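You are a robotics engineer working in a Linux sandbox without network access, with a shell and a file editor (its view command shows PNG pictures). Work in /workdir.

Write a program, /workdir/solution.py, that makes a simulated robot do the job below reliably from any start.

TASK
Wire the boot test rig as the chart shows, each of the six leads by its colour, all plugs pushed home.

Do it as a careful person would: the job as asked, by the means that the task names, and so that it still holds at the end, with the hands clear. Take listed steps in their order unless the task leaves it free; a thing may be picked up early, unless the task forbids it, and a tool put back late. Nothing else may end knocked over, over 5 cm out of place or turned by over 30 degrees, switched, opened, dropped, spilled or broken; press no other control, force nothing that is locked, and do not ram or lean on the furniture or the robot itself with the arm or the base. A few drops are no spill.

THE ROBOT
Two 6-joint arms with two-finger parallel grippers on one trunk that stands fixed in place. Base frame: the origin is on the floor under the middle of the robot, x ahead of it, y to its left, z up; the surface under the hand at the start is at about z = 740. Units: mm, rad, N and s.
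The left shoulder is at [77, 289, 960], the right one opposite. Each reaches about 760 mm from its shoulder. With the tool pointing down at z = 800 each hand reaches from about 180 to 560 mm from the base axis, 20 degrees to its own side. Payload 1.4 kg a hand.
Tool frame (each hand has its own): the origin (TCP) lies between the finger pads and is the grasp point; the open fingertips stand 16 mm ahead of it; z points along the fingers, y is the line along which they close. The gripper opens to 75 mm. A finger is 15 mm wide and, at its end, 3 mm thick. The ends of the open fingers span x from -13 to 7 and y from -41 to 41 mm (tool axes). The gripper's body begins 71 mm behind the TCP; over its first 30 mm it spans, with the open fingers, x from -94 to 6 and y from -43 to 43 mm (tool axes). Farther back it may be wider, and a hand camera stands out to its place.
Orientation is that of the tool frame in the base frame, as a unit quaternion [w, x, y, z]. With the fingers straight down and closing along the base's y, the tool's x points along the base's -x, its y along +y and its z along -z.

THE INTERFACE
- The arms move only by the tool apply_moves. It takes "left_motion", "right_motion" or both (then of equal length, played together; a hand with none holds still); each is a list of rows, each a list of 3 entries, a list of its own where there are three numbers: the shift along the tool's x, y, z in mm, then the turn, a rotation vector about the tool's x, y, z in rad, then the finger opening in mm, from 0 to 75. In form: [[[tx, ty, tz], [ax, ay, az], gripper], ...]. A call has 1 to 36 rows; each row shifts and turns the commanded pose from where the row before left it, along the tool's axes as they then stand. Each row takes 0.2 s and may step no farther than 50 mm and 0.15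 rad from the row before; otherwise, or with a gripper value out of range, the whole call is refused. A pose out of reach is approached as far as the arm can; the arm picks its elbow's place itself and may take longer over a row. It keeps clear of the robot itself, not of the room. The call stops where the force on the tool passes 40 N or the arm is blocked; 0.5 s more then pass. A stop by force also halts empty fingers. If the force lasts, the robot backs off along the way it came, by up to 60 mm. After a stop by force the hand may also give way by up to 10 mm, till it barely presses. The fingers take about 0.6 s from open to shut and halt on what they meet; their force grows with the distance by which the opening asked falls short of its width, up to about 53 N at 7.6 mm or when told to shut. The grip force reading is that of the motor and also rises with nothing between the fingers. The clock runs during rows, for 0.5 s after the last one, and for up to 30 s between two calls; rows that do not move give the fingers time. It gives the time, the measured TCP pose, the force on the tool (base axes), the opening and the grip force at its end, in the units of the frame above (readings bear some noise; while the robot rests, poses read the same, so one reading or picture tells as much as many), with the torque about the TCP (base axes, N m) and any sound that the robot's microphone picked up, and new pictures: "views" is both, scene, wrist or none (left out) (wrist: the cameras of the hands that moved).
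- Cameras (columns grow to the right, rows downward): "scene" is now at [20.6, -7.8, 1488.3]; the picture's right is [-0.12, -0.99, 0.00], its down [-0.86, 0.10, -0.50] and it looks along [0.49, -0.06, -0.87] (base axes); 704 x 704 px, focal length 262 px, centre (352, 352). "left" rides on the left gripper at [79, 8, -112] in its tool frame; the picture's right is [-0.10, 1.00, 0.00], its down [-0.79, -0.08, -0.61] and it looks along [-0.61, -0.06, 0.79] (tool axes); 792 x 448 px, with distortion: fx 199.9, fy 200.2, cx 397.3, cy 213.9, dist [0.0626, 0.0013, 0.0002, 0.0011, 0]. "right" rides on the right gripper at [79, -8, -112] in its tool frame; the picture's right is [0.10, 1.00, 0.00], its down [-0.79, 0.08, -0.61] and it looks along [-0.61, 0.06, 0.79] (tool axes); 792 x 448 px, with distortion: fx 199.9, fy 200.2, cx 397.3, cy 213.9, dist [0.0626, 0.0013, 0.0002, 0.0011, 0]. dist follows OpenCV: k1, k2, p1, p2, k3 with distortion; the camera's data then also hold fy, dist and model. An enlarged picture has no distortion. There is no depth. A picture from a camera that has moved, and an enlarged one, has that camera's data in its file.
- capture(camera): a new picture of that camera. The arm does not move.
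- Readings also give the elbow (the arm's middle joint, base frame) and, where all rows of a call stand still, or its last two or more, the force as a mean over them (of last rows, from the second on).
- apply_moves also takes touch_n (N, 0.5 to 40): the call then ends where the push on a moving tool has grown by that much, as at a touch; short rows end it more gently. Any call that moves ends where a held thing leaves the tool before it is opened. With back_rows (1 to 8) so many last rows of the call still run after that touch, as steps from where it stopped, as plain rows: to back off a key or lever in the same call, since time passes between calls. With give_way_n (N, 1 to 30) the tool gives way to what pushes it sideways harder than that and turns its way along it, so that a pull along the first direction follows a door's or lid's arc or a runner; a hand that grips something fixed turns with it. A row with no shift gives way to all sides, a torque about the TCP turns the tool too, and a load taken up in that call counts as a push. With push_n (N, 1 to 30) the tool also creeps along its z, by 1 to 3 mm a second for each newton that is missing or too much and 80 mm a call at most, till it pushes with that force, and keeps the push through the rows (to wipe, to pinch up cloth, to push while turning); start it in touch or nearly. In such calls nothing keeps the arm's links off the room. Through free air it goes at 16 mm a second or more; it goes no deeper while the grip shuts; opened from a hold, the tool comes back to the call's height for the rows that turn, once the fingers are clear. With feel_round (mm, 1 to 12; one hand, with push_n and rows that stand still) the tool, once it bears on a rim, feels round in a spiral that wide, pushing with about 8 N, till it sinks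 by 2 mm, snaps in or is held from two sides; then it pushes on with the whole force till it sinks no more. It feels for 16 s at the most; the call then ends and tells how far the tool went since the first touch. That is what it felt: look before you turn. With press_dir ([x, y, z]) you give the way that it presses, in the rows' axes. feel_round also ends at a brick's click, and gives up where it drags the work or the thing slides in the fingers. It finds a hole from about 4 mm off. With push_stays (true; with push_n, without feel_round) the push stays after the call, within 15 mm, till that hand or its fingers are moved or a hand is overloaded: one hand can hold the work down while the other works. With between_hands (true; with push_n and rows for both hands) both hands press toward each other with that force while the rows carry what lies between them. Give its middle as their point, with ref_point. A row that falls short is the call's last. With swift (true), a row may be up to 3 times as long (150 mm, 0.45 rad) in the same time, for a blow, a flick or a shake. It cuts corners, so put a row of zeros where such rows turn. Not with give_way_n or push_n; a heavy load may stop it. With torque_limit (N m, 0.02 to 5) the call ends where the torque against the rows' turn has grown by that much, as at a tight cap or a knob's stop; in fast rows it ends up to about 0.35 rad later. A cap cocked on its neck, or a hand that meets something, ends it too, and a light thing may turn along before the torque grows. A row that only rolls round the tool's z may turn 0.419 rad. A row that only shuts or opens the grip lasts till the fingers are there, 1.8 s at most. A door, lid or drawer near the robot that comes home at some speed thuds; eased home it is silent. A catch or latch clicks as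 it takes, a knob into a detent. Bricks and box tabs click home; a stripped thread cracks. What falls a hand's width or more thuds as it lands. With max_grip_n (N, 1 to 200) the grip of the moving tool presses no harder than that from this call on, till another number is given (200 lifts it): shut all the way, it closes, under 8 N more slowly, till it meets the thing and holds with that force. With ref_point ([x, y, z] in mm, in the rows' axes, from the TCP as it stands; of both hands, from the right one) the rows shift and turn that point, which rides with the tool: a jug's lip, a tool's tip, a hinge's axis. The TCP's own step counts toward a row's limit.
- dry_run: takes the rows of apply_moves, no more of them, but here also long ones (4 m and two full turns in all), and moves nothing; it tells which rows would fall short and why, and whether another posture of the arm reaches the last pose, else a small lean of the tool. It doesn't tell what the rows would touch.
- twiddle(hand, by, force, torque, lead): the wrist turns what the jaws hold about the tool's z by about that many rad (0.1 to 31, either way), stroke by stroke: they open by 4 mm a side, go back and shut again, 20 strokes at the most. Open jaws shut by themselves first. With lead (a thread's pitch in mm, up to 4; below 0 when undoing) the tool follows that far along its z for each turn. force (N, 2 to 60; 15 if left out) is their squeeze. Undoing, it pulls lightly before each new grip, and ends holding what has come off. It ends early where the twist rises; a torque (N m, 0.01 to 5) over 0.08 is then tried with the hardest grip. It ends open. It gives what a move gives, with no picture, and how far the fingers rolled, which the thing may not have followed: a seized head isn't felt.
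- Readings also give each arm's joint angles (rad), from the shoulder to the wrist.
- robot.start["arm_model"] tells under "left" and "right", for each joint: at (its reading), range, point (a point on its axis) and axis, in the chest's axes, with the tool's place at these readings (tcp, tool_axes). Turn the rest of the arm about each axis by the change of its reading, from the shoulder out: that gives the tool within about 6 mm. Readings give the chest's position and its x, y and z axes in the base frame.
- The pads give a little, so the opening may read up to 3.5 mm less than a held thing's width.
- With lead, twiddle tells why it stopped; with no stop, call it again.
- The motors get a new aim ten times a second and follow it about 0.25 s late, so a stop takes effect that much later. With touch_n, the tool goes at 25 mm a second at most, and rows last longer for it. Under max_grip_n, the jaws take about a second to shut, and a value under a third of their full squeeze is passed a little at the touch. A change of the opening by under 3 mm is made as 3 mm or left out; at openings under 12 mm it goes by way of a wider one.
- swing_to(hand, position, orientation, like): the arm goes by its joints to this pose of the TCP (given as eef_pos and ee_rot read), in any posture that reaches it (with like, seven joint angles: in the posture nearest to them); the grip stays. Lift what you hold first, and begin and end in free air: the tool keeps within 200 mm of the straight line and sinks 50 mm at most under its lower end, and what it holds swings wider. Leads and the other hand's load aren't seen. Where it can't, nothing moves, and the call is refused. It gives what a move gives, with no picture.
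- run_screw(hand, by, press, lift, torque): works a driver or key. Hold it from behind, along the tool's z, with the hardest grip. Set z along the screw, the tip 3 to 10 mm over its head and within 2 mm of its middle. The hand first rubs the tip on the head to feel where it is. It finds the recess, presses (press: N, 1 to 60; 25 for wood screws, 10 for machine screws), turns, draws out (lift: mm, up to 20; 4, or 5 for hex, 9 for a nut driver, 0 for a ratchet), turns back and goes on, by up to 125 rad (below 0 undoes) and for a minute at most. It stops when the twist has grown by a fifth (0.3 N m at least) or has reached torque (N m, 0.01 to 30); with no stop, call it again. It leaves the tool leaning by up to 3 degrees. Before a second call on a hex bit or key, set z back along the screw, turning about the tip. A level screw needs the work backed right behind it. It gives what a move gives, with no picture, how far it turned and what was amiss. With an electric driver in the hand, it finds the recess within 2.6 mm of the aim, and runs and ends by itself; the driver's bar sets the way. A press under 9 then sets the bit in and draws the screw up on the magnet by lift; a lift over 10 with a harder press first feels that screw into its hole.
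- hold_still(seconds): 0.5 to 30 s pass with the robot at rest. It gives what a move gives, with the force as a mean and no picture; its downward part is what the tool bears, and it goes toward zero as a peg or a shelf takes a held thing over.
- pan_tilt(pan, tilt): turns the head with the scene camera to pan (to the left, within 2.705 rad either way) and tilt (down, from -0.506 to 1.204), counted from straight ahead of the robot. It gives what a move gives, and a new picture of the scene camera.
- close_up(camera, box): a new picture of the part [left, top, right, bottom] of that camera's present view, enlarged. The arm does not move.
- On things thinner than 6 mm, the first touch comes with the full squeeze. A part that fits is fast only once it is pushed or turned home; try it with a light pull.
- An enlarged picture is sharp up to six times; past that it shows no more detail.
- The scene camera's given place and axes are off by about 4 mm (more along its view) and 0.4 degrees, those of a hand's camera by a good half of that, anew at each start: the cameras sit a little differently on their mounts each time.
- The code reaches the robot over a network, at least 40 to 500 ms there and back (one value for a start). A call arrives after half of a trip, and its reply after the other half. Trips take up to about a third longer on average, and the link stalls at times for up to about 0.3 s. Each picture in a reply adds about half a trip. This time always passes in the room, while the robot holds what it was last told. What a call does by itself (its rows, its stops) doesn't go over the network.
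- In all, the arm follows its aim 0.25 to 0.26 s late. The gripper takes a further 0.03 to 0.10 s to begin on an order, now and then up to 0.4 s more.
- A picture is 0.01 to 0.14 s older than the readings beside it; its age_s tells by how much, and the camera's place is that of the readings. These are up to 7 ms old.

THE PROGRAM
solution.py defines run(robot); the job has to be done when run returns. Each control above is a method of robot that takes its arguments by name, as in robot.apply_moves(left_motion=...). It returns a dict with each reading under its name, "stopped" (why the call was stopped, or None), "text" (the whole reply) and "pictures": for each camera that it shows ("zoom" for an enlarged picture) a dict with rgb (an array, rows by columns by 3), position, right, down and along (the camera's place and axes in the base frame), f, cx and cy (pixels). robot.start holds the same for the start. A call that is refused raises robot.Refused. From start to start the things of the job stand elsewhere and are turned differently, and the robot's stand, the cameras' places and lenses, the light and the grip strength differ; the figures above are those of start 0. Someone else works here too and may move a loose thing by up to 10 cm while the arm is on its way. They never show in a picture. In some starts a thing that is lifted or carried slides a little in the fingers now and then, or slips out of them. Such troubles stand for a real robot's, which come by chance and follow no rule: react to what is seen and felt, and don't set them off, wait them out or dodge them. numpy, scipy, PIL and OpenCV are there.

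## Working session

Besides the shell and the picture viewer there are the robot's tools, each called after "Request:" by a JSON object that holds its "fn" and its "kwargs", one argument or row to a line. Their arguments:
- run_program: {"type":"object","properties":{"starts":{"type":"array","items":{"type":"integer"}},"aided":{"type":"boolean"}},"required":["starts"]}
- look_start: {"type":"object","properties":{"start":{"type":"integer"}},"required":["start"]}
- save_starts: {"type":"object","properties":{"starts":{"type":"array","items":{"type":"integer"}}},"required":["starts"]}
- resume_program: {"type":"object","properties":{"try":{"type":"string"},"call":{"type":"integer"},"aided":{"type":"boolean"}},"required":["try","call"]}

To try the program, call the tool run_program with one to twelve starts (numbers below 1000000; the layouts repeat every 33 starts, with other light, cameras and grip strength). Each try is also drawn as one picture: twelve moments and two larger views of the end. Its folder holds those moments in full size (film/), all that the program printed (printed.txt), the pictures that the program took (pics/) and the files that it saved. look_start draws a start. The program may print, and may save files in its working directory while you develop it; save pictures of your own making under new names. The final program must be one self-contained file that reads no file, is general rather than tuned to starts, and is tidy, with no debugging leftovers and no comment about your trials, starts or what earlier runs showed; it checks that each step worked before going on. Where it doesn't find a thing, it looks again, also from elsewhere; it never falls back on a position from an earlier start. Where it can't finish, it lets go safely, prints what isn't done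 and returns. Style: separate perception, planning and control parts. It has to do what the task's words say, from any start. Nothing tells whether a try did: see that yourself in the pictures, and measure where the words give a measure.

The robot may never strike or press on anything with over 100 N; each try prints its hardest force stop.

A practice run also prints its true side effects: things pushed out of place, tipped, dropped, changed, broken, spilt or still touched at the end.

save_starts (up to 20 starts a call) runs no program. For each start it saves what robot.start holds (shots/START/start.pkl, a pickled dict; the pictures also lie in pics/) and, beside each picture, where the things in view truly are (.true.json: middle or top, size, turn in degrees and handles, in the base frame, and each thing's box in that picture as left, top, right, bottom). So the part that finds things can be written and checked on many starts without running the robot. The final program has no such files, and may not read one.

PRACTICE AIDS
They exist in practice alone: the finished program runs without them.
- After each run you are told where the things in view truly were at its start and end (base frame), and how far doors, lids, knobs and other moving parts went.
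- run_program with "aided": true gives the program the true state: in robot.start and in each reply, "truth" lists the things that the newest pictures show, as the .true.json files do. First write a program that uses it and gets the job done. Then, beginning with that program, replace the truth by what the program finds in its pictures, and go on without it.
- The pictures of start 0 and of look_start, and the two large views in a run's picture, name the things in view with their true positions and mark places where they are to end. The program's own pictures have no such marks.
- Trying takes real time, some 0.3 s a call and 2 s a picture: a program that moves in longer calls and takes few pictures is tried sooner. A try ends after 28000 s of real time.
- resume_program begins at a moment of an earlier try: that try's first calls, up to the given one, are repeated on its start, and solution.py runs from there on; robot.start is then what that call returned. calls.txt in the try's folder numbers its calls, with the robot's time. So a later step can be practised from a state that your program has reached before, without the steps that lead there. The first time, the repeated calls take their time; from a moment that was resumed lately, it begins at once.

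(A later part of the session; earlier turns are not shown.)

View /workdir/view/m.png

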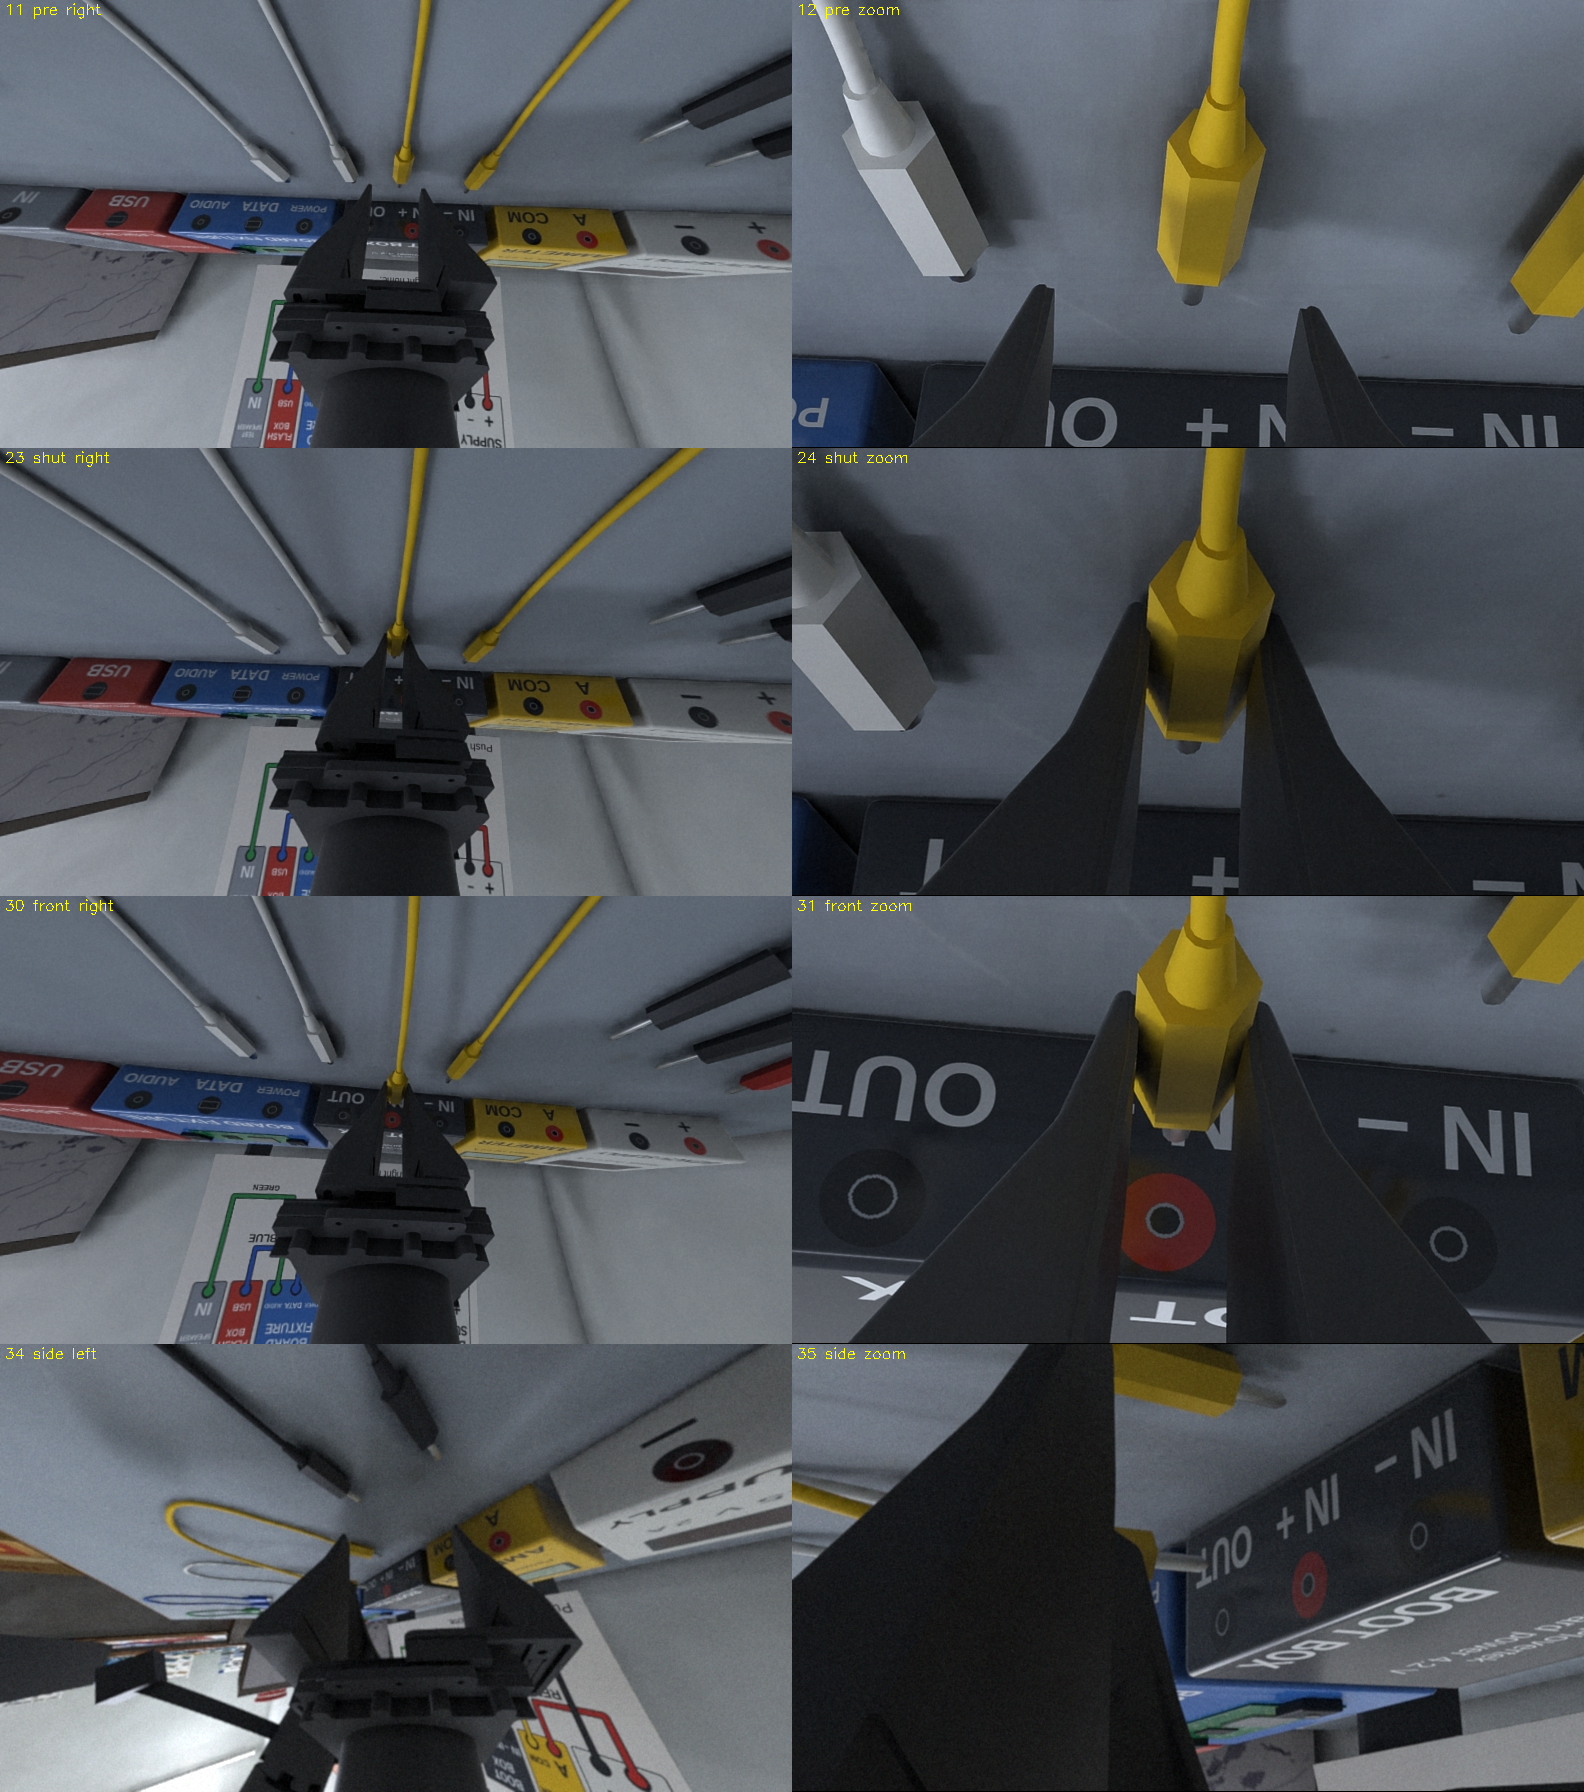

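```bash
cd /workdir; ls; wc -l src/* exp/* tools/*; cat src/a_base.py src/b_view.py
```

```text
exp
pics
runs
shots
solution.py
src
start0
tools
view
   96 src/a_base.py
  168 src/b_view.py
  109 src/c_track.py
   47 src/e_arm.py
   28 exp/e1.py
   12 exp/e2.py
   16 exp/e3.py
   58 exp/e4.py
   20 exp/e5.py
   71 exp/lib0.py
   65 exp/lib1.py
   22 tools/a1.py
   20 tools/a2.py
   13 tools/base0.py
   15 tools/cat.py
   23 tools/conv.py
    9 tools/mont.py
   21 tools/rect.py
   14 tools/show.py
   16 tools/t1.py
   12 tools/t2.py
   23 tools/t3.py
   22 tools/t4.py
   25 tools/t5.py
   13 tools/t6.py
  938 total
"""Wire the boot test rig: six leads, twelve plugs.

Parts: geometry, the rig and its plugs, perception, control, planning.
Most places are given in the rig frame: the origin is the middle of the rig's
lower front edge, x points into the rig, y to the left and z up (mm).
"""
import math
from dataclasses import dataclass, field

import cv2
import numpy as np
from scipy import ndimage
from scipy.optimize import least_squares
from scipy.spatial.transform import Rotation

# ---------------------------------------------------------------- geometry

EX, EY, EZ = np.eye(3)


def turn(vector):
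    return Rotation.from_rotvec(vector).as_matrix()


def turn_of(matrix):
    return Rotation.from_matrix(matrix).as_rotvec()


def unit(vector):
    return vector / np.linalg.norm(vector, axis=-1, keepdims=True)


def wrap(angle):
    return (angle + math.pi) % (2 * math.pi) - math.pi


class Pose:
    """A frame: its axes are the columns of R and its origin is p."""

    def __init__(self, R=None, p=None):
        self.R = np.eye(3) if R is None else np.array(R, float)
        self.p = np.zeros(3) if p is None else np.array(p, float)

    def __matmul__(self, other):
        return Pose(self.R @ other.R, self.R @ other.p + self.p)

    def inv(self):
        return Pose(self.R.T, -self.R.T @ self.p)

    def apply(self, points):
        return np.asarray(points, float) @ self.R.T + self.p

    def moved(self, shift=(0, 0, 0), rotation=(0, 0, 0)):
        """Shifted, and turned about its own origin, along the outer axes."""
        return Pose(turn(rotation) @ self.R, self.p + shift)

    def to(self, other):
        """The shift and the turn that `moved` needs to reach the other pose."""
        return np.r_[other.p - self.p, turn_of(other.R @ self.R.T)]

    @property
    def yaw(self):
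        return math.atan2(self.R[1, 0], self.R[0, 0])


def nearest_rotation(matrix):
    u, _, v = np.linalg.svd(matrix)
    return u @ v


# ---------------------------------------------------- the rig and its plugs

TABLE_Z = 740.0
BOX_DEPTH, BOX_HEIGHT = 110.0, 44.0
SOCKET_Z, SOCKET_RADIUS = 32.0, 8.6

# right edge, left edge and rough paint of each box
BOXES = [
    (250, 380, (190, 190, 185)),
    (130, 240, (215, 175, 25)),
    (-30, 120, (55, 57, 63)),
    (-200, -40, (55, 115, 200)),
    (-290, -210, (195, 55, 45)),
    (-380, -300, (135, 140, 148)),
]

SOCKETS = {
    "supply +": 340, "supply -": 290, "ammeter A": 209, "ammeter COM": 161,
    "boot IN-": 93, "boot IN+": 45, "boot OUT": -3, "fixture POWER": -68,
    "fixture DATA": -120, "fixture AUDIO": -172, "flash USB": -250, "speaker IN": -340,
}


def socket_place(name):
    return np.array([0.0, SOCKETS[name], SOCKET_Z])


# -------------------------------------------------------------- perception


class View:
    """A picture and the pose of its camera (x right, y down, z along)."""

    def __init__(self, picture, frame=None):
        self.rgb = picture["rgb"]
        axes = np.array([picture["right"], picture["down"], picture["along"]]).T
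        self.reading = Pose(nearest_rotation(axes), picture["position"])
        self.pose = self.reading if frame is None else frame @ self.reading
        self.focal = np.array([picture["f"], picture.get("fy", picture["f"])])
        self.centre = np.array([picture["cx"], picture["cy"]]) - 0.5
        self.dist = np.array(picture.get("dist", np.zeros(5)), float)
        self.size = np.array(self.rgb.shape[1::-1])

    def _distort(self, xy):
        k1, k2, p1, p2, k3 = self.dist
        x, y = xy[..., 0], xy[..., 1]
        r = np.minimum(x * x + y * y, 25.0)
        gain = 1 + r * (k1 + r * (k2 + r * k3))
        return np.stack([x * gain + 2 * p1 * x * y + p2 * (r + 2 * x * x),
                         y * gain + p1 * (r + 2 * y * y) + 2 * p2 * x * y], -1)

    def project(self, points, pose=None):
        pose = pose or self.pose
        local = (np.asarray(points, float) - pose.p) @ pose.R
        xy = local[..., :2] / np.maximum(local[..., 2:], 1e-3)
        return (self._distort(xy) if self.dist.any() else xy) * self.focal + self.centre

    def local_rays(self, pixels):
        seen = (np.asarray(pixels, float) - self.centre) / self.focal
        xy = seen
        for _ in range(12 if self.dist.any() else 0):
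            xy = xy + 0.7 * (seen - self._distort(xy))
        return np.concatenate([xy, np.ones_like(xy[..., :1])], -1)

    def on_plane(self, pixels, axis, level):
        """Where the rays of these pixels meet the plane `axis` = level."""
        rays = self.local_rays(pixels) @ self.pose.R.T
        reach = (level - self.pose.p[axis]) / rays[..., axis]
        return self.pose.p + rays * reach[..., None]

    def shows(self, pixels, margin=1.0):
        return ((pixels >= margin) & (pixels <= self.size - 1 - margin)).all(-1)

    def sample(self, points, image=None):
        """The colours at these points, and which of them are in the picture."""
        pixels = self.project(points)
        return lookup(self.rgb if image is None else image, pixels), self.shows(pixels)


def lookup(image, pixels):
    grid = np.clip(pixels, -1e4, 1e4).astype(np.float32)
    return cv2.remap(image.astype(np.float32, copy=False), grid[..., 0], grid[..., 1],
                     cv2.INTER_LINEAR, borderMode=cv2.BORDER_REPLICATE)


def blur(image, sigma):
    return cv2.GaussianBlur(image.astype(np.float32, copy=False), (0, 0), sigma)


def grey(rgb):
    return rgb.astype(np.float32, copy=False) @ np.float32([0.35, 0.45, 0.2])


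def sheet(origin, down, right, rows, columns):
    """A grid of points that starts at the origin, with these steps."""
    i, j = np.mgrid[:rows, :columns]
    return np.array(origin, float) + i[..., None] * np.array(down) + j[..., None] * np.array(right)


def peak(score):
    """The column, the row (between pixels) and the value of the highest score."""
    row, column = np.unravel_index(np.argmax(score), score.shape)
    place = np.array([column, row], float)
    if 0 < row < score.shape[0] - 1 and 0 < column < score.shape[1] - 1:
        near = score[row - 1:row + 2, column - 1:column + 2].astype(float)
        slope = np.array([near[1, 2] - near[1, 0], near[2, 1] - near[0, 1]]) / 2
        mixed = (near[2, 2] + near[0, 0] - near[0, 2] - near[2, 0]) / 4
        bend = np.array([[near[1, 2] + near[1, 0] - 2 * near[1, 1], mixed],
                         [mixed, near[2, 1] + near[0, 1] - 2 * near[1, 1]]])
        if np.linalg.det(bend) > 1e-12:
            place -= np.clip(np.linalg.solve(bend, slope), -1, 1)
    return place, float(score[row, column])


def fit_camera(view, points, pixels, start, slack, noise):
    """The camera pose that shows the points at these pixels.

    `slack` is how far (mm, rad) it may well be from `start`.
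    """
    weight = 1 / np.repeat(slack, 3)

    def misfit(x):
        error = view.project(points, start.moved(x[:3], x[3:])) - pixels
        return np.r_[error.ravel() / noise, x * weight]

    x = least_squares(misfit, start.to(view.pose), loss="soft_l1", x_scale=1 / weight).x
    return start.moved(x[:3], x[3:])


def hues(rgb):
    log = np.log(rgb.astype(np.float32) + 20)
    return np.dstack([log[..., 0] - log[..., 1], log[..., 2] - log[..., 1]])


def find_rig(view):
    """The rig's rough pose in the base frame, by the colours of its boxes."""
    step = 3.0
    template = np.full((67, 270, 3), (128, 134, 142), np.float32)
    for right, left, paint in BOXES:
        template[10:57, round((405 - left) / step):round((405 - right) / step)] = paint
    template = hues(blur(template, 1.0))
    best = (0.5, None)
    for yaw in np.radians(np.arange(-15, 15.1, 0.75)):
        frame = Pose(turn(EZ * yaw), (0, 0, TABLE_Z))
        grid = frame.apply(sheet((830, 720, BOX_HEIGHT), -step * EX, -step * EY, 185, 480))
        seen = hues(view.sample(grid)[0])
        (column, row), score = peak(cv2.matchTemplate(seen, template, cv2.TM_CCOEFF_NORMED))
        if score > best[0]:
            back = 830 - step * (row + 9.5)
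            best = (score, Pose(frame.R, frame.apply((back - BOX_DEPTH, 720 - step * (column + 134.5), 0))))
    return best[1]


def find_disc(view, place, reach):
    """The middle of a socket's disc near this place, and how clearly it shows."""
    step = 0.4
    inner = round((SOCKET_RADIUS + 3) / step)
    half = inner + round(reach / step)
    corner = place + (EY + EZ) * half * step
    patch, inside = view.sample(sheet(corner, -step * EZ, -step * EY, 2 * half + 1, 2 * half + 1))
    if not inside.all():
        return place, 0.0
    offset = np.hypot(*np.mgrid[-inner:inner + 1, -inner:inner + 1]) * step - SOCKET_RADIUS
    outside, within = (np.exp(-((offset - side) / 0.7) ** 2) for side in (1, -1))
    rim = (outside / outside.sum() - within / within.sum()).astype(np.float32)
    log = np.log(patch + 15)
    contrast = [cv2.matchTemplate(np.ascontiguousarray(log[..., c]), rim, cv2.TM_CCORR) for c in range(3)]
    (column, row), score = peak(np.maximum(np.max(contrast, 0), 0))
    return corner - step * ((column + inner) * EY + (row + inner) * EZ), score


def fit_rig(views, rough):
    """The rig's pose as the head camera reads it, from its sockets; or None."""
    start = rough.inv() @ views[0].reading
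    camera = start
    for reach in (9.0, 3.0):
        places, rays = [], []
        for view in views:
            view.pose = camera
            for name in SOCKETS:
                found, score = find_disc(view, socket_place(name), reach)
                if score > 0.25:
                    places.append(socket_place(name))
                    rays.append(found)
        if len({place[1] for place in places}) < 6:
            return None
        first = views[0]
        pixels = first.project(np.array(rays))
        camera = fit_camera(first, np.array(places), pixels, start, (15.0, 0.012), 0.5)
        error = np.linalg.norm(first.project(np.array(places), camera) - pixels, axis=1)
    for view in views:
        view.pose = camera
    return views[0].reading @ camera.inv() if np.median(error) < 1.5 else None
```

```bash
cd /workdir; cat src/c_track.py src/e_arm.py exp/lib1.py exp/e5.py; cat tools/show.py tools/base0.py; cat runs/009_start0/calls.txt | cut -c1-200
```

```text
class RigMap:
    """The rig's faces as the head camera sees them; a hand camera finds its own pose by them."""

    STEP = 0.5
    PATCH = 9

    def __init__(self, views):
        step = self.STEP
        front = sheet((0, 390, BOX_HEIGHT), -step * EZ, -step * EY, round(BOX_HEIGHT / step) + 1, round(780 / step))
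        top = sheet((BOX_DEPTH, 390, BOX_HEIGHT), -step * EX, -step * EY, round(BOX_DEPTH / step) + 1, round(780 / step))
        self.faces = [self._paint(views, front), self._paint(views, top)]

    @staticmethod
    def _paint(views, grid):
        colours = np.zeros(grid.shape, np.float32)
        known = np.zeros(grid.shape[:2], bool)
        for view in views:
            seen, inside = view.sample(grid)
            colours[inside] = seen[inside]
            known |= inside
        x, y, z = np.moveaxis(grid, -1, 0)
        flat = np.zeros_like(known)
        for right, left, _ in BOXES:
            flat |= (y > right + 3) & (y < left - 3)
        flat &= np.where(x > 0, (x > 3) & (x < BOX_DEPTH - 3), (z > 2) & (z < BOX_HEIGHT - 2.5))
        flat &= ~((x > 38) & (y > -200) & (y < -40))
        return np.dstack([grey(colours), flat & known])

    def _places(self, pose, rays):
        """Where the rays meet the rig's front or top."""
        rays = rays @ pose.R.T
        front = pose.p - rays * pose.p[0] / np.maximum(rays[..., :1], 1e-6)
        top = pose.p + rays * (BOX_HEIGHT - pose.p[2]) / np.minimum(rays[..., 2:], -1e-6)
        on_front = front[..., 2] < BOX_HEIGHT
        return np.where(on_front[..., None], front, top), on_front

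    def _render(self, view, rays):
        """What the camera should show of the faces, and where that holds."""
        places, on_front = self._places(view.pose, rays)
        column = (390 - places[..., 1]) / self.STEP
        rows = ((BOX_HEIGHT - places[..., 2]) / self.STEP, (BOX_DEPTH - places[..., 0]) / self.STEP)
        front, top = (lookup(face, np.dstack([column, row])) for face, row in zip(self.faces, rows))
        fine = np.where(on_front[..., None], front, top)
        image = cv2.resize(fine, tuple(int(n) for n in view.size), interpolation=cv2.INTER_AREA)
        return image[..., 0], image[..., 1] > 0.99

    def _matches(self, view, rays, hidden, reach):
        """Points of the rig and the pixels at which the picture shows them."""
        half = self.PATCH
        drawn, valid = self._render(view, rays)
        valid &= ~hidden
        drawn, seen = blur(drawn, 0.8), blur(grey(view.rgb), 0.6)
        inner = cv2.erode(valid.astype(np.uint8), np.ones((3, 3), np.uint8)).astype(np.float32)
        gx, gy = (cv2.Sobel(np.log(drawn + 15), cv2.CV_32F, *order) * inner for order in ((1, 0), (0, 1)))
        xx, yy, xy, cover = (cv2.blur(a, (2 * half + 1,) * 2) for a in (gx * gx, gy * gy, gx * gy, inner))
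        texture = ((xx + yy) / 2 - np.hypot((xx - yy) / 2, xy)) * (cover > 0.35) * inner
        points, pixels = [], []
        while len(points) < 150 and texture.max() > 0.01:
            row, column = np.unravel_index(np.argmax(texture), texture.shape)
            cv2.circle(texture, (int(column), int(row)), half + 1, 0, -1)
            if not view.shows(np.array([column, row]), half + 1):
                continue
            top, left = max(row - half - reach, 0), max(column - half - reach, 0)
            window = seen[top:row + half + reach + 1, left:column + half + reach + 1]
            box = np.s_[row - half:row + half + 1, column - half:column + half + 1]
            score = cv2.matchTemplate(window, drawn[box], cv2.TM_CCOEFF_NORMED, mask=inner[box])
            place, best = peak(np.nan_to_num(score, posinf=0, neginf=0))
            if best > (0.7 if reach > 6 else 0.8):
                points.append((column, row))
                pixels.append(place + (left + half, top + half))
        if not points:
            return np.zeros((0, 3)), np.zeros((0, 2))
        return self._places(view.pose, view.local_rays(points))[0], np.array(pixels)

    @staticmethod
    def _consensus(view, points, pixels):
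        """The matches that agree on one small move of the camera."""
        here = view.project(points)
        scale = np.repeat([10.0, 0.06], 3)
        slopes = np.stack([view.project(points, view.pose.moved(*np.split(0.01 * step, 2))) - here
                           for step in np.diag(scale)], -1) / 0.01
        chance = np.random.default_rng(0)
        best = np.zeros(len(points), bool)
        for _ in range(300):
            agree = chance.choice(len(points), 3, replace=False)
            for _ in range(3):
                a, b = slopes[agree].reshape(-1, 6), (pixels - here)[agree].ravel()
                move = np.linalg.solve(a.T @ a + 0.5 * np.eye(6), a.T @ b)
                agree = np.linalg.norm(slopes @ move - (pixels - here), axis=1) < 2.0
            if agree.sum() > best.sum():
                best = agree
        return best

    def locate(self, view, hidden, sure=False):
        """Corrects the view's pose; False, with the pose unchanged, if the rig doesn't show."""
        start = view.pose
        fine = np.stack(np.meshgrid(*[(np.arange(2 * n) - 0.5) / 2 for n in view.size]), -1)
        rays = view.local_rays(fine.astype(np.float32))
        for reach in (10, 3) if sure else (32, 6, 3):
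            points, pixels = self._matches(view, rays, hidden, reach)
            agree = self._consensus(view, points, pixels) if len(points) >= 8 else []
            if np.sum(agree) < 8:
                view.pose = start
                return False
            view.pose = fit_camera(view, points[agree], pixels[agree], start, (8.0, 0.05), 0.3)
        self.debug = points, pixels, agree
        return True


# ----------------------------------------------------------------- control

JOINTS = [0, 1, 3, 4, 5, 6]


class Chain:
    """Forward and inverse kinematics of one arm, in the base frame."""

    def __init__(self, model, chest):
        self.zero = np.array(model["at"])[JOINTS]
        self.limits = np.array(model["range"])[JOINTS]
        self.points = chest.apply(np.array(model["point"])[JOINTS])
        self.axes = unit(np.array(model["axis"])[JOINTS]) @ chest.R.T
        self.tool = chest @ Pose(nearest_rotation(np.array(model["tool_axes"]).T), model["tcp"])

    def frames(self, q):
        """The tool's pose, and a point on each joint's axis with that axis."""
        link, points, axes = Pose(), [], []
        for point, axis, rotation in zip(self.points, self.axes, turn(self.axes * (q - self.zero)[:, None])):
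            points.append(link.apply(point))
            axes.append(link.R @ axis)
            link = link @ Pose(rotation, point - rotation @ point)
        return link @ self.tool, np.array(points), np.array(axes)

    def forward(self, q):
        return self.frames(q)[0]

    def jacobian(self, q):
        pose, points, axes = self.frames(q)
        return pose, np.vstack([np.cross(axes, pose.p - points).T, axes.T])

    def inverse(self, target, q):
        """The joint angles near q that give this pose, or None."""
        for _ in range(40):
            pose, jacobian = self.jacobian(q)
            step = np.linalg.lstsq(jacobian, pose.to(target), rcond=None)[0]
            size = np.abs(step).max()
            q = q + step * min(1.0, 0.4 / max(size, 1e-9))
            if size < 1e-6:
                return q
        return None

    def margin(self, q):
        """How far the joints are from their limits and the elbow from being straight."""
        return min((q - self.limits[:, 0]).min(), (self.limits[:, 1] - q).min(), q[2] - 0.45)

import pickle
np.set_printoptions(precision=2,suppress=True,linewidth=200)
def q2R(q): return Rotation.from_quat([q[1],q[2],q[3],q[0]]).as_matrix()
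DOWN=np.diag([-1.,1,-1])
def ori(yaw=0,tilt=0): return turn(EZ*math.radians(yaw))@turn(-EY*math.radians(tilt))@DOWN
LOG=[]
class A:
    def __init__(s,robot,side):
        s.robot=robot;s.side=side;st=robot.start
        s.chain=Chain(st['arm_model'][side],Pose(nearest_rotation(np.array(st['chest axes']).T),st['chest position']))
        s.read(st); s.aim=s.pose; s.aq=s.q; s.g=75.
        s.D=np.array([0.007,0.027,0.018,0.014,0.011,0.013]); s.lag=np.array([-s.D,s.D])
    def read(s,r):
        s.r=r; s.pose=Pose(q2R(r[s.side+'_ee_rot']),r[s.side+'_eef_pos']); s.q=s.chain.inverse(s.pose,np.array(r[s.side+'_joint angles'])[JOINTS])
    def send(s,poses,still=0,tag='',**kw):
        rows=[]
        for P in poses:
            d=s.aim.inv()@P; rows.append([d.p.tolist(),turn_of(d.R).tolist(),s.g]); s.aim=P
        rows+=[[[0,0,0],[0,0,0],s.g]]*still
        s.aq=s.chain.inverse(s.aim,s.q); q0=s.q
        r=s.robot.apply_moves(**{s.side+'_motion':rows},**kw); s.read(r)
        LOG.append(dict(r,tag=tag,aq=s.aq,q=s.q,q0=q0,side=s.side,aim=(s.aim.p,s.aim.R))); return r
    def line(s,T,step=30,**kw):
        d=s.aim.to(T); n=max(1,math.ceil(max(np.linalg.norm(d[:3])/step,np.linalg.norm(d[3:])/0.12)))
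        return s.send([s.aim.moved(d[:3]*k/n,d[3:]*k/n) for k in range(1,n+1)],**kw)
    def nudge(s,T,still=2,**kw):
        goal=s.chain.inverse(T,s.q); dq=goal-s.q; tol=np.array([4,4,4,6,6,20])*1e-4
        mv=np.abs(dq)>tol; up=(dq>0).astype(int); lag=s.lag[up,np.arange(6)]
        aq=np.where(mv,goal+lag,s.q+np.clip(s.aq-s.q,0.5*s.lag[0],0.5*s.lag[1])); q0=s.q
        r=s.line(s.chain.forward(aq),still=still,**kw)
        LOG[-1]['goal']=goal
        for j in range(6):
            if mv[j]:
                seen=aq[j]-s.q[j]
                if abs(s.q[j]-q0[j])>0.0008: s.lag[up[j],j]+=0.7*(seen-s.lag[up[j],j])
                else: s.lag[up[j],j]+=dq[j]
        return r

W={}
def setup(robot,arms):
    c=robot.capture(camera='scene')['pictures']['scene']; v=View(c); r=find_rig(v); vs=[]
    for y in (-300,-100,100,300):
        u=v.project(r.apply([40,y,30])); w=v.focal[0]*125/880
        z=robot.close_up(camera='scene',box=[int(u[0]-w),int(u[1]-w),int(u[0]+w),int(u[1]+w)])['pictures']['zoom']; vs.append(View(z)); LOG.append(dict(tag='rig',pictures={'zoom':z}))
    F=fit_rig(vs,r); W['M']=RigMap(vs); W['F']=Pose(turn(EZ*F.yaw),[*F.p[:2],740]); print('rig',W['F'].p)
def true(a): return W['F'].inv()@a.chain.forward(a.q+a.off)
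def toread(a,T): return a.chain.forward(a.chain.inverse(W['F']@T,a.q+a.off)-a.off)
def look(a,tag='look'):
    p=a.robot.capture(camera=a.side); LOG.append(dict(a.r,pictures=p['pictures'],tag=tag,q=a.q,aq=a.aq,truth=p.get('truth'))); v=View(p['pictures'][a.side]); mount=a.pose.inv()@v.reading
    v.pose=true(a)@mount
    if W['M'].locate(v,np.zeros(v.rgb.shape[:2],bool)):
        a.off=a.chain.inverse(W['F']@v.pose@mount.inv(),a.q)-a.q
    else: print('locate failed')
    LOG[-1]['cam']=(v.pose.R,v.pose.p); LOG[-1]['tool']=(true(a).R,true(a).p)
    print('look',tag,true(a).p,np.degrees(turn_of(true(a).R@ori(0,30).T)),a.off*1000)
    return v
def zoom(a,v,P,w,tag):
    u=v.project(P); h=w*448/792
    z=a.robot.close_up(camera=a.side,box=[int(u[0]-w/2),int(u[1]-h/2),int(u[0]+w/2),int(u[1]+h/2)]); LOG.append(dict(tag=tag,pictures=z['pictures']))
def goto(a,T,n=3,tol=0.8):
    if np.linalg.norm(true(a).p-T.p)>15: a.line(toread(a,T),still=3)
    for i in range(n):
        if np.linalg.norm(true(a).p-T.p)<tol: break
        a.nudge(toread(a,T))
def show(a,tag=''): print(tag,'true',true(a).p,np.degrees(turn_of(true(a).R@ori(0,30).T)),'F',a.r[a.side+'_wrist_force'],'lag',(a.aq-a.q)*1000,'w',a.r[a.side+'_width'],a.r[a.side+'_finger_force'],a.r['stopped'],[l for l in a.r['text'].split(chr(10)) if ':' not in l or 'sound' in l or 'hear' in l])
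def run(robot):
    a=A(robot,'right'); b=A(robot,'left'); a.off=np.zeros(6); b.off=np.zeros(6)
    b.line(Pose(DOWN,[250,380,1000])); a.line(Pose(DOWN,[250,-380,1000]),still=3)
    setup(robot,(a,b))
    P=np.array([-66.,31.5,6]); yaw=-6; R=ori(yaw,30); d=turn(EZ*math.radians(yaw))@EX
    tip=np.array([4,0,16.])
    def at(h,back=4): return Pose(R,np.r_[(P-back*d)[:2],h]-R@tip)
    a.g=36.
    a.line(toread(a,at(60)),still=3); v=look(a)
    goto(a,at(22)); v=look(a,'pre'); zoom(a,v,P,160,'pre')
    for h in (10,6,4,2,0,-2,-4):
        a.nudge(toread(a,at(h))); show(a,h); print((true(a).apply(tip)))
    v=look(a,'down'); zoom(a,v,P,160,'down')
    a.g=0.; a.send([a.aim],still=2); show(a,'shut')
    v=look(a,'shut'); zoom(a,v,P,132,'shut')
    goto(a,at(45),n=0); show(a,'lift')
    S=socket_place('boot IN+'); R=ori(0,30)
    goto(a,Pose(R,S-[55,0,5]-R@tip)); v=look(a,'front'); zoom(a,v,true(a).apply(tip)+[25,0,5],132,'front')
    b.g=75.; b.line(toread(b,Pose(ori(0,20),[-120,230,120])));b.line(toread(b,Pose(ori(-50,35),[-70,170,50])),still=3); w=look(b,'side'); zoom(b,w,S-[35,0,0],150,'side')
    pickle.dump(LOG,open('log.pkl','wb')); pickle.dump((W['M'].faces,W['F'].R,W['F'].p,[(x.aim.R,x.aim.p,x.off,x.lag,x.g) for x in(a,b)]),open('state.pkl','wb'))
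import sys,pickle,cv2,numpy as np
# show.py run cols scale tag-or-index...
L=pickle.load(open(f'runs/{sys.argv[1]}/log.pkl','rb')); cols=int(sys.argv[2]); sc=float(sys.argv[3]); ims=[]
for i,d in enumerate(L):
    if d['tag'] in sys.argv[4:] or str(i) in sys.argv[4:]:
        for k,p in d.get('pictures',{}).items():
            im=np.ascontiguousarray(p['rgb'][...,::-1])
            if sc!=1: im=cv2.resize(im,None,fx=sc,fy=sc,interpolation=cv2.INTER_AREA if sc<1 else cv2.INTER_CUBIC)
            cv2.putText(im,f"{i} {d['tag']} {k}",(4,14),0,0.5,(0,255,255),1); ims.append(im)
H=max(i.shape[0] for i in ims);W=max(i.shape[1] for i in ims)
rows=(len(ims)+cols-1)//cols
M=np.zeros((rows*H,cols*W,3),np.uint8)
for k,im in enumerate(ims): M[k//cols*H:k//cols*H+im.shape[0],k%cols*W:k%cols*W+im.shape[1]]=im
cv2.imwrite('view/m.png',M)
import pickle,sys,time,json
exec(open('src/a_base.py').read()+open('src/b_view.py').read()+open('src/c_track.py').read()+open('src/e_arm.py').read())
np.set_printoptions(precision=1,suppress=True,linewidth=200)
def q2R(q): return Rotation.from_quat([q[1],q[2],q[3],q[0]]).as_matrix()
def load(p):
    c=json.load(open(p+'.json')); c['rgb']=cv2.imread(p+'.png')[...,::-1].copy(); return c
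P='runs/004_start0/pics/'
r=find_rig(View(load(P+'001_scene')))
vs=[View(load(P+n)) for n in('003_zoom','004_zoom')]
F=fit_rig(vs,r); M=RigMap(vs)
F0=Pose(turn(EZ*F.yaw),[*F.p[:2],740])
st=pickle.load(open('shots/0/start.pkl','rb'))
CH={h:Chain(st['arm_model'][h],Pose(nearest_rotation(np.array(st['chest axes']).T),st['chest position'])) for h in('left','right')}
1 2.8 s apply_moves
2 6.1 s apply_moves
3 6.7 s capture
4 7.8 s close_up
5 8.6 s close_up
6 9.2 s close_up
7 9.9 s close_up
8 15.2 s apply_moves
9 15.7 s capture
10 19.2 s apply_moves
11 20.8 s apply_moves
12 22.5 s apply_moves
13 23.0 s capture
14 25.4 s close_up
15 27.3 s apply_moves
16 29.0 s apply_moves
17 30.6 s apply_moves
18 32.2 s apply_moves
19 33.7 s apply_moves
20 35.3 s apply_moves
21 36.9 s apply_moves
22 37.4 s capture
23 39.7 s close_up
24 41.6 s apply_moves
25 42.1 s capture
26 44.4 s close_up
27 46.5 s apply_moves
28 48.2 s apply_moves
29 49.8 s apply_moves
30 51.3 s apply_moves
31 52.8 s apply_moves
32 53.2 s capture
33 55.5 s close_up
34 58.4 s apply_moves
35 61.6 s apply_moves
36 62.0 s capture
37 65.1 s close_up
```

```bash
cd /workdir; python tools/show.py 009_start0 2 1 front shut; ls runs/009_start0; cat runs/009_start0/printed.txt | cut -c1-250
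```

```text
calls.txt
film
film.png
log.pkl
pics
printed.txt
solution.py
state.pkl
rig [490.47 -34.76 740.  ]
look look [-80.72  17.35  69.55] [-2.36  4.07 -4.36] [-24.48  30.46 -24.82  48.36 -30.24 -41.43]
look pre [-73.61  32.02  36.83] [-0.17  0.18 -6.24] [-25.93  34.44 -25.08  45.78 -30.81 -43.56]
10 true [-76.78  32.65  22.68] [-0.37  0.43 -5.94] F [1.2, -0.3, 1.1] lag [  3.48  12.91  12.65 -17.3   -5.28 -16.  ] w 36.0 0.0 None []
[-72.39  32.09   6.79]
6 true [-73.58  30.97  21.41] [-0.04 -0.19 -5.84] F [-0.1, 1.6, 0.7] lag [-4.08  8.93  4.97 -6.04 -6.18 -8.6 ] w 36.0 0.0 None []
[-69.02  30.49   5.56]
4 true [-75.35  33.75  21.11] [ 0.37  0.05 -6.09] F [-1.7, -1.8, 1.1] lag [  2.74  19.72 -13.87   6.75  -8.61   6.67] w 36.0 0.1 None []
[-70.84  33.37   5.25]
2 true [-74.77  31.02  18.36] [-0.06  0.18 -6.21] F [-2.6, -2.5, 0.4] lag [ -2.77  21.06 -14.68 -13.75  11.21 -12.79] w 36.0 0.1 None []
[-70.31  30.52   2.49]
0 true [-74.5   33.36  16.54] [-0.03 -0.19 -5.95] F [-1.9, -2.2, 0.5] lag [  0.66  20.8  -12.74 -12.57   7.66 -12.95] w 36.0 0.1 None []
[-69.93  32.88   0.7 ]
-2 true [-73.7   31.93  13.94] [-0.07 -0.08 -6.21] F [0.2, -0.5, 0.3] lag [ -2.31  19.47   9.38 -14.48 -12.22  -7.46] w 36.0 0.2 None []
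[-69.17  31.42  -1.91]
-4 true [-75.09  33.19  12.25] [-0.13  0.06 -5.99] F [-0.3, -0.5, 2.5] lag [ -1.1   18.8   13.89 -20.71 -14.38  -6.5 ] w 36.0 0.0 None []
[-70.6   32.68  -3.61]
look down [-73.92  33.65  14.56] [-0.06  0.03 -5.99] [-27.16  31.7  -30.95  52.71 -31.49 -44.52]
shut true [-73.41  34.25  14.52] [ 0.19  0.02 -6.05] F [0.5, -1.2, 2.3] lag [ -0.22  18.35  14.25 -17.75 -11.7   -7.64] w 13.0 52.8 None []
look shut [-73.61  34.61  14.72] [ 0.2   0.2  -6.04] [-27.16  32.59 -34.67  57.82 -33.75 -43.78]
lift true [-76.99  28.71  50.44] [-0.6   0.81 -6.03] F [0.2, 0.1, -1.7] lag [  3.29 -17.56 -11.97  12.8    3.97   1.57] w 13.0 53.1 None []
look front [-63.4   46.46  40.43] [-0.25  0.47  0.17] [-20.42  36.42 -33.83  56.97 -35.5  -42.4 ]
look side [-73.33 175.28  41.44] [  0.95   0.06 -50.54] [ 19.16  57.96 -73.37  83.94  44.69 -29.11]
```

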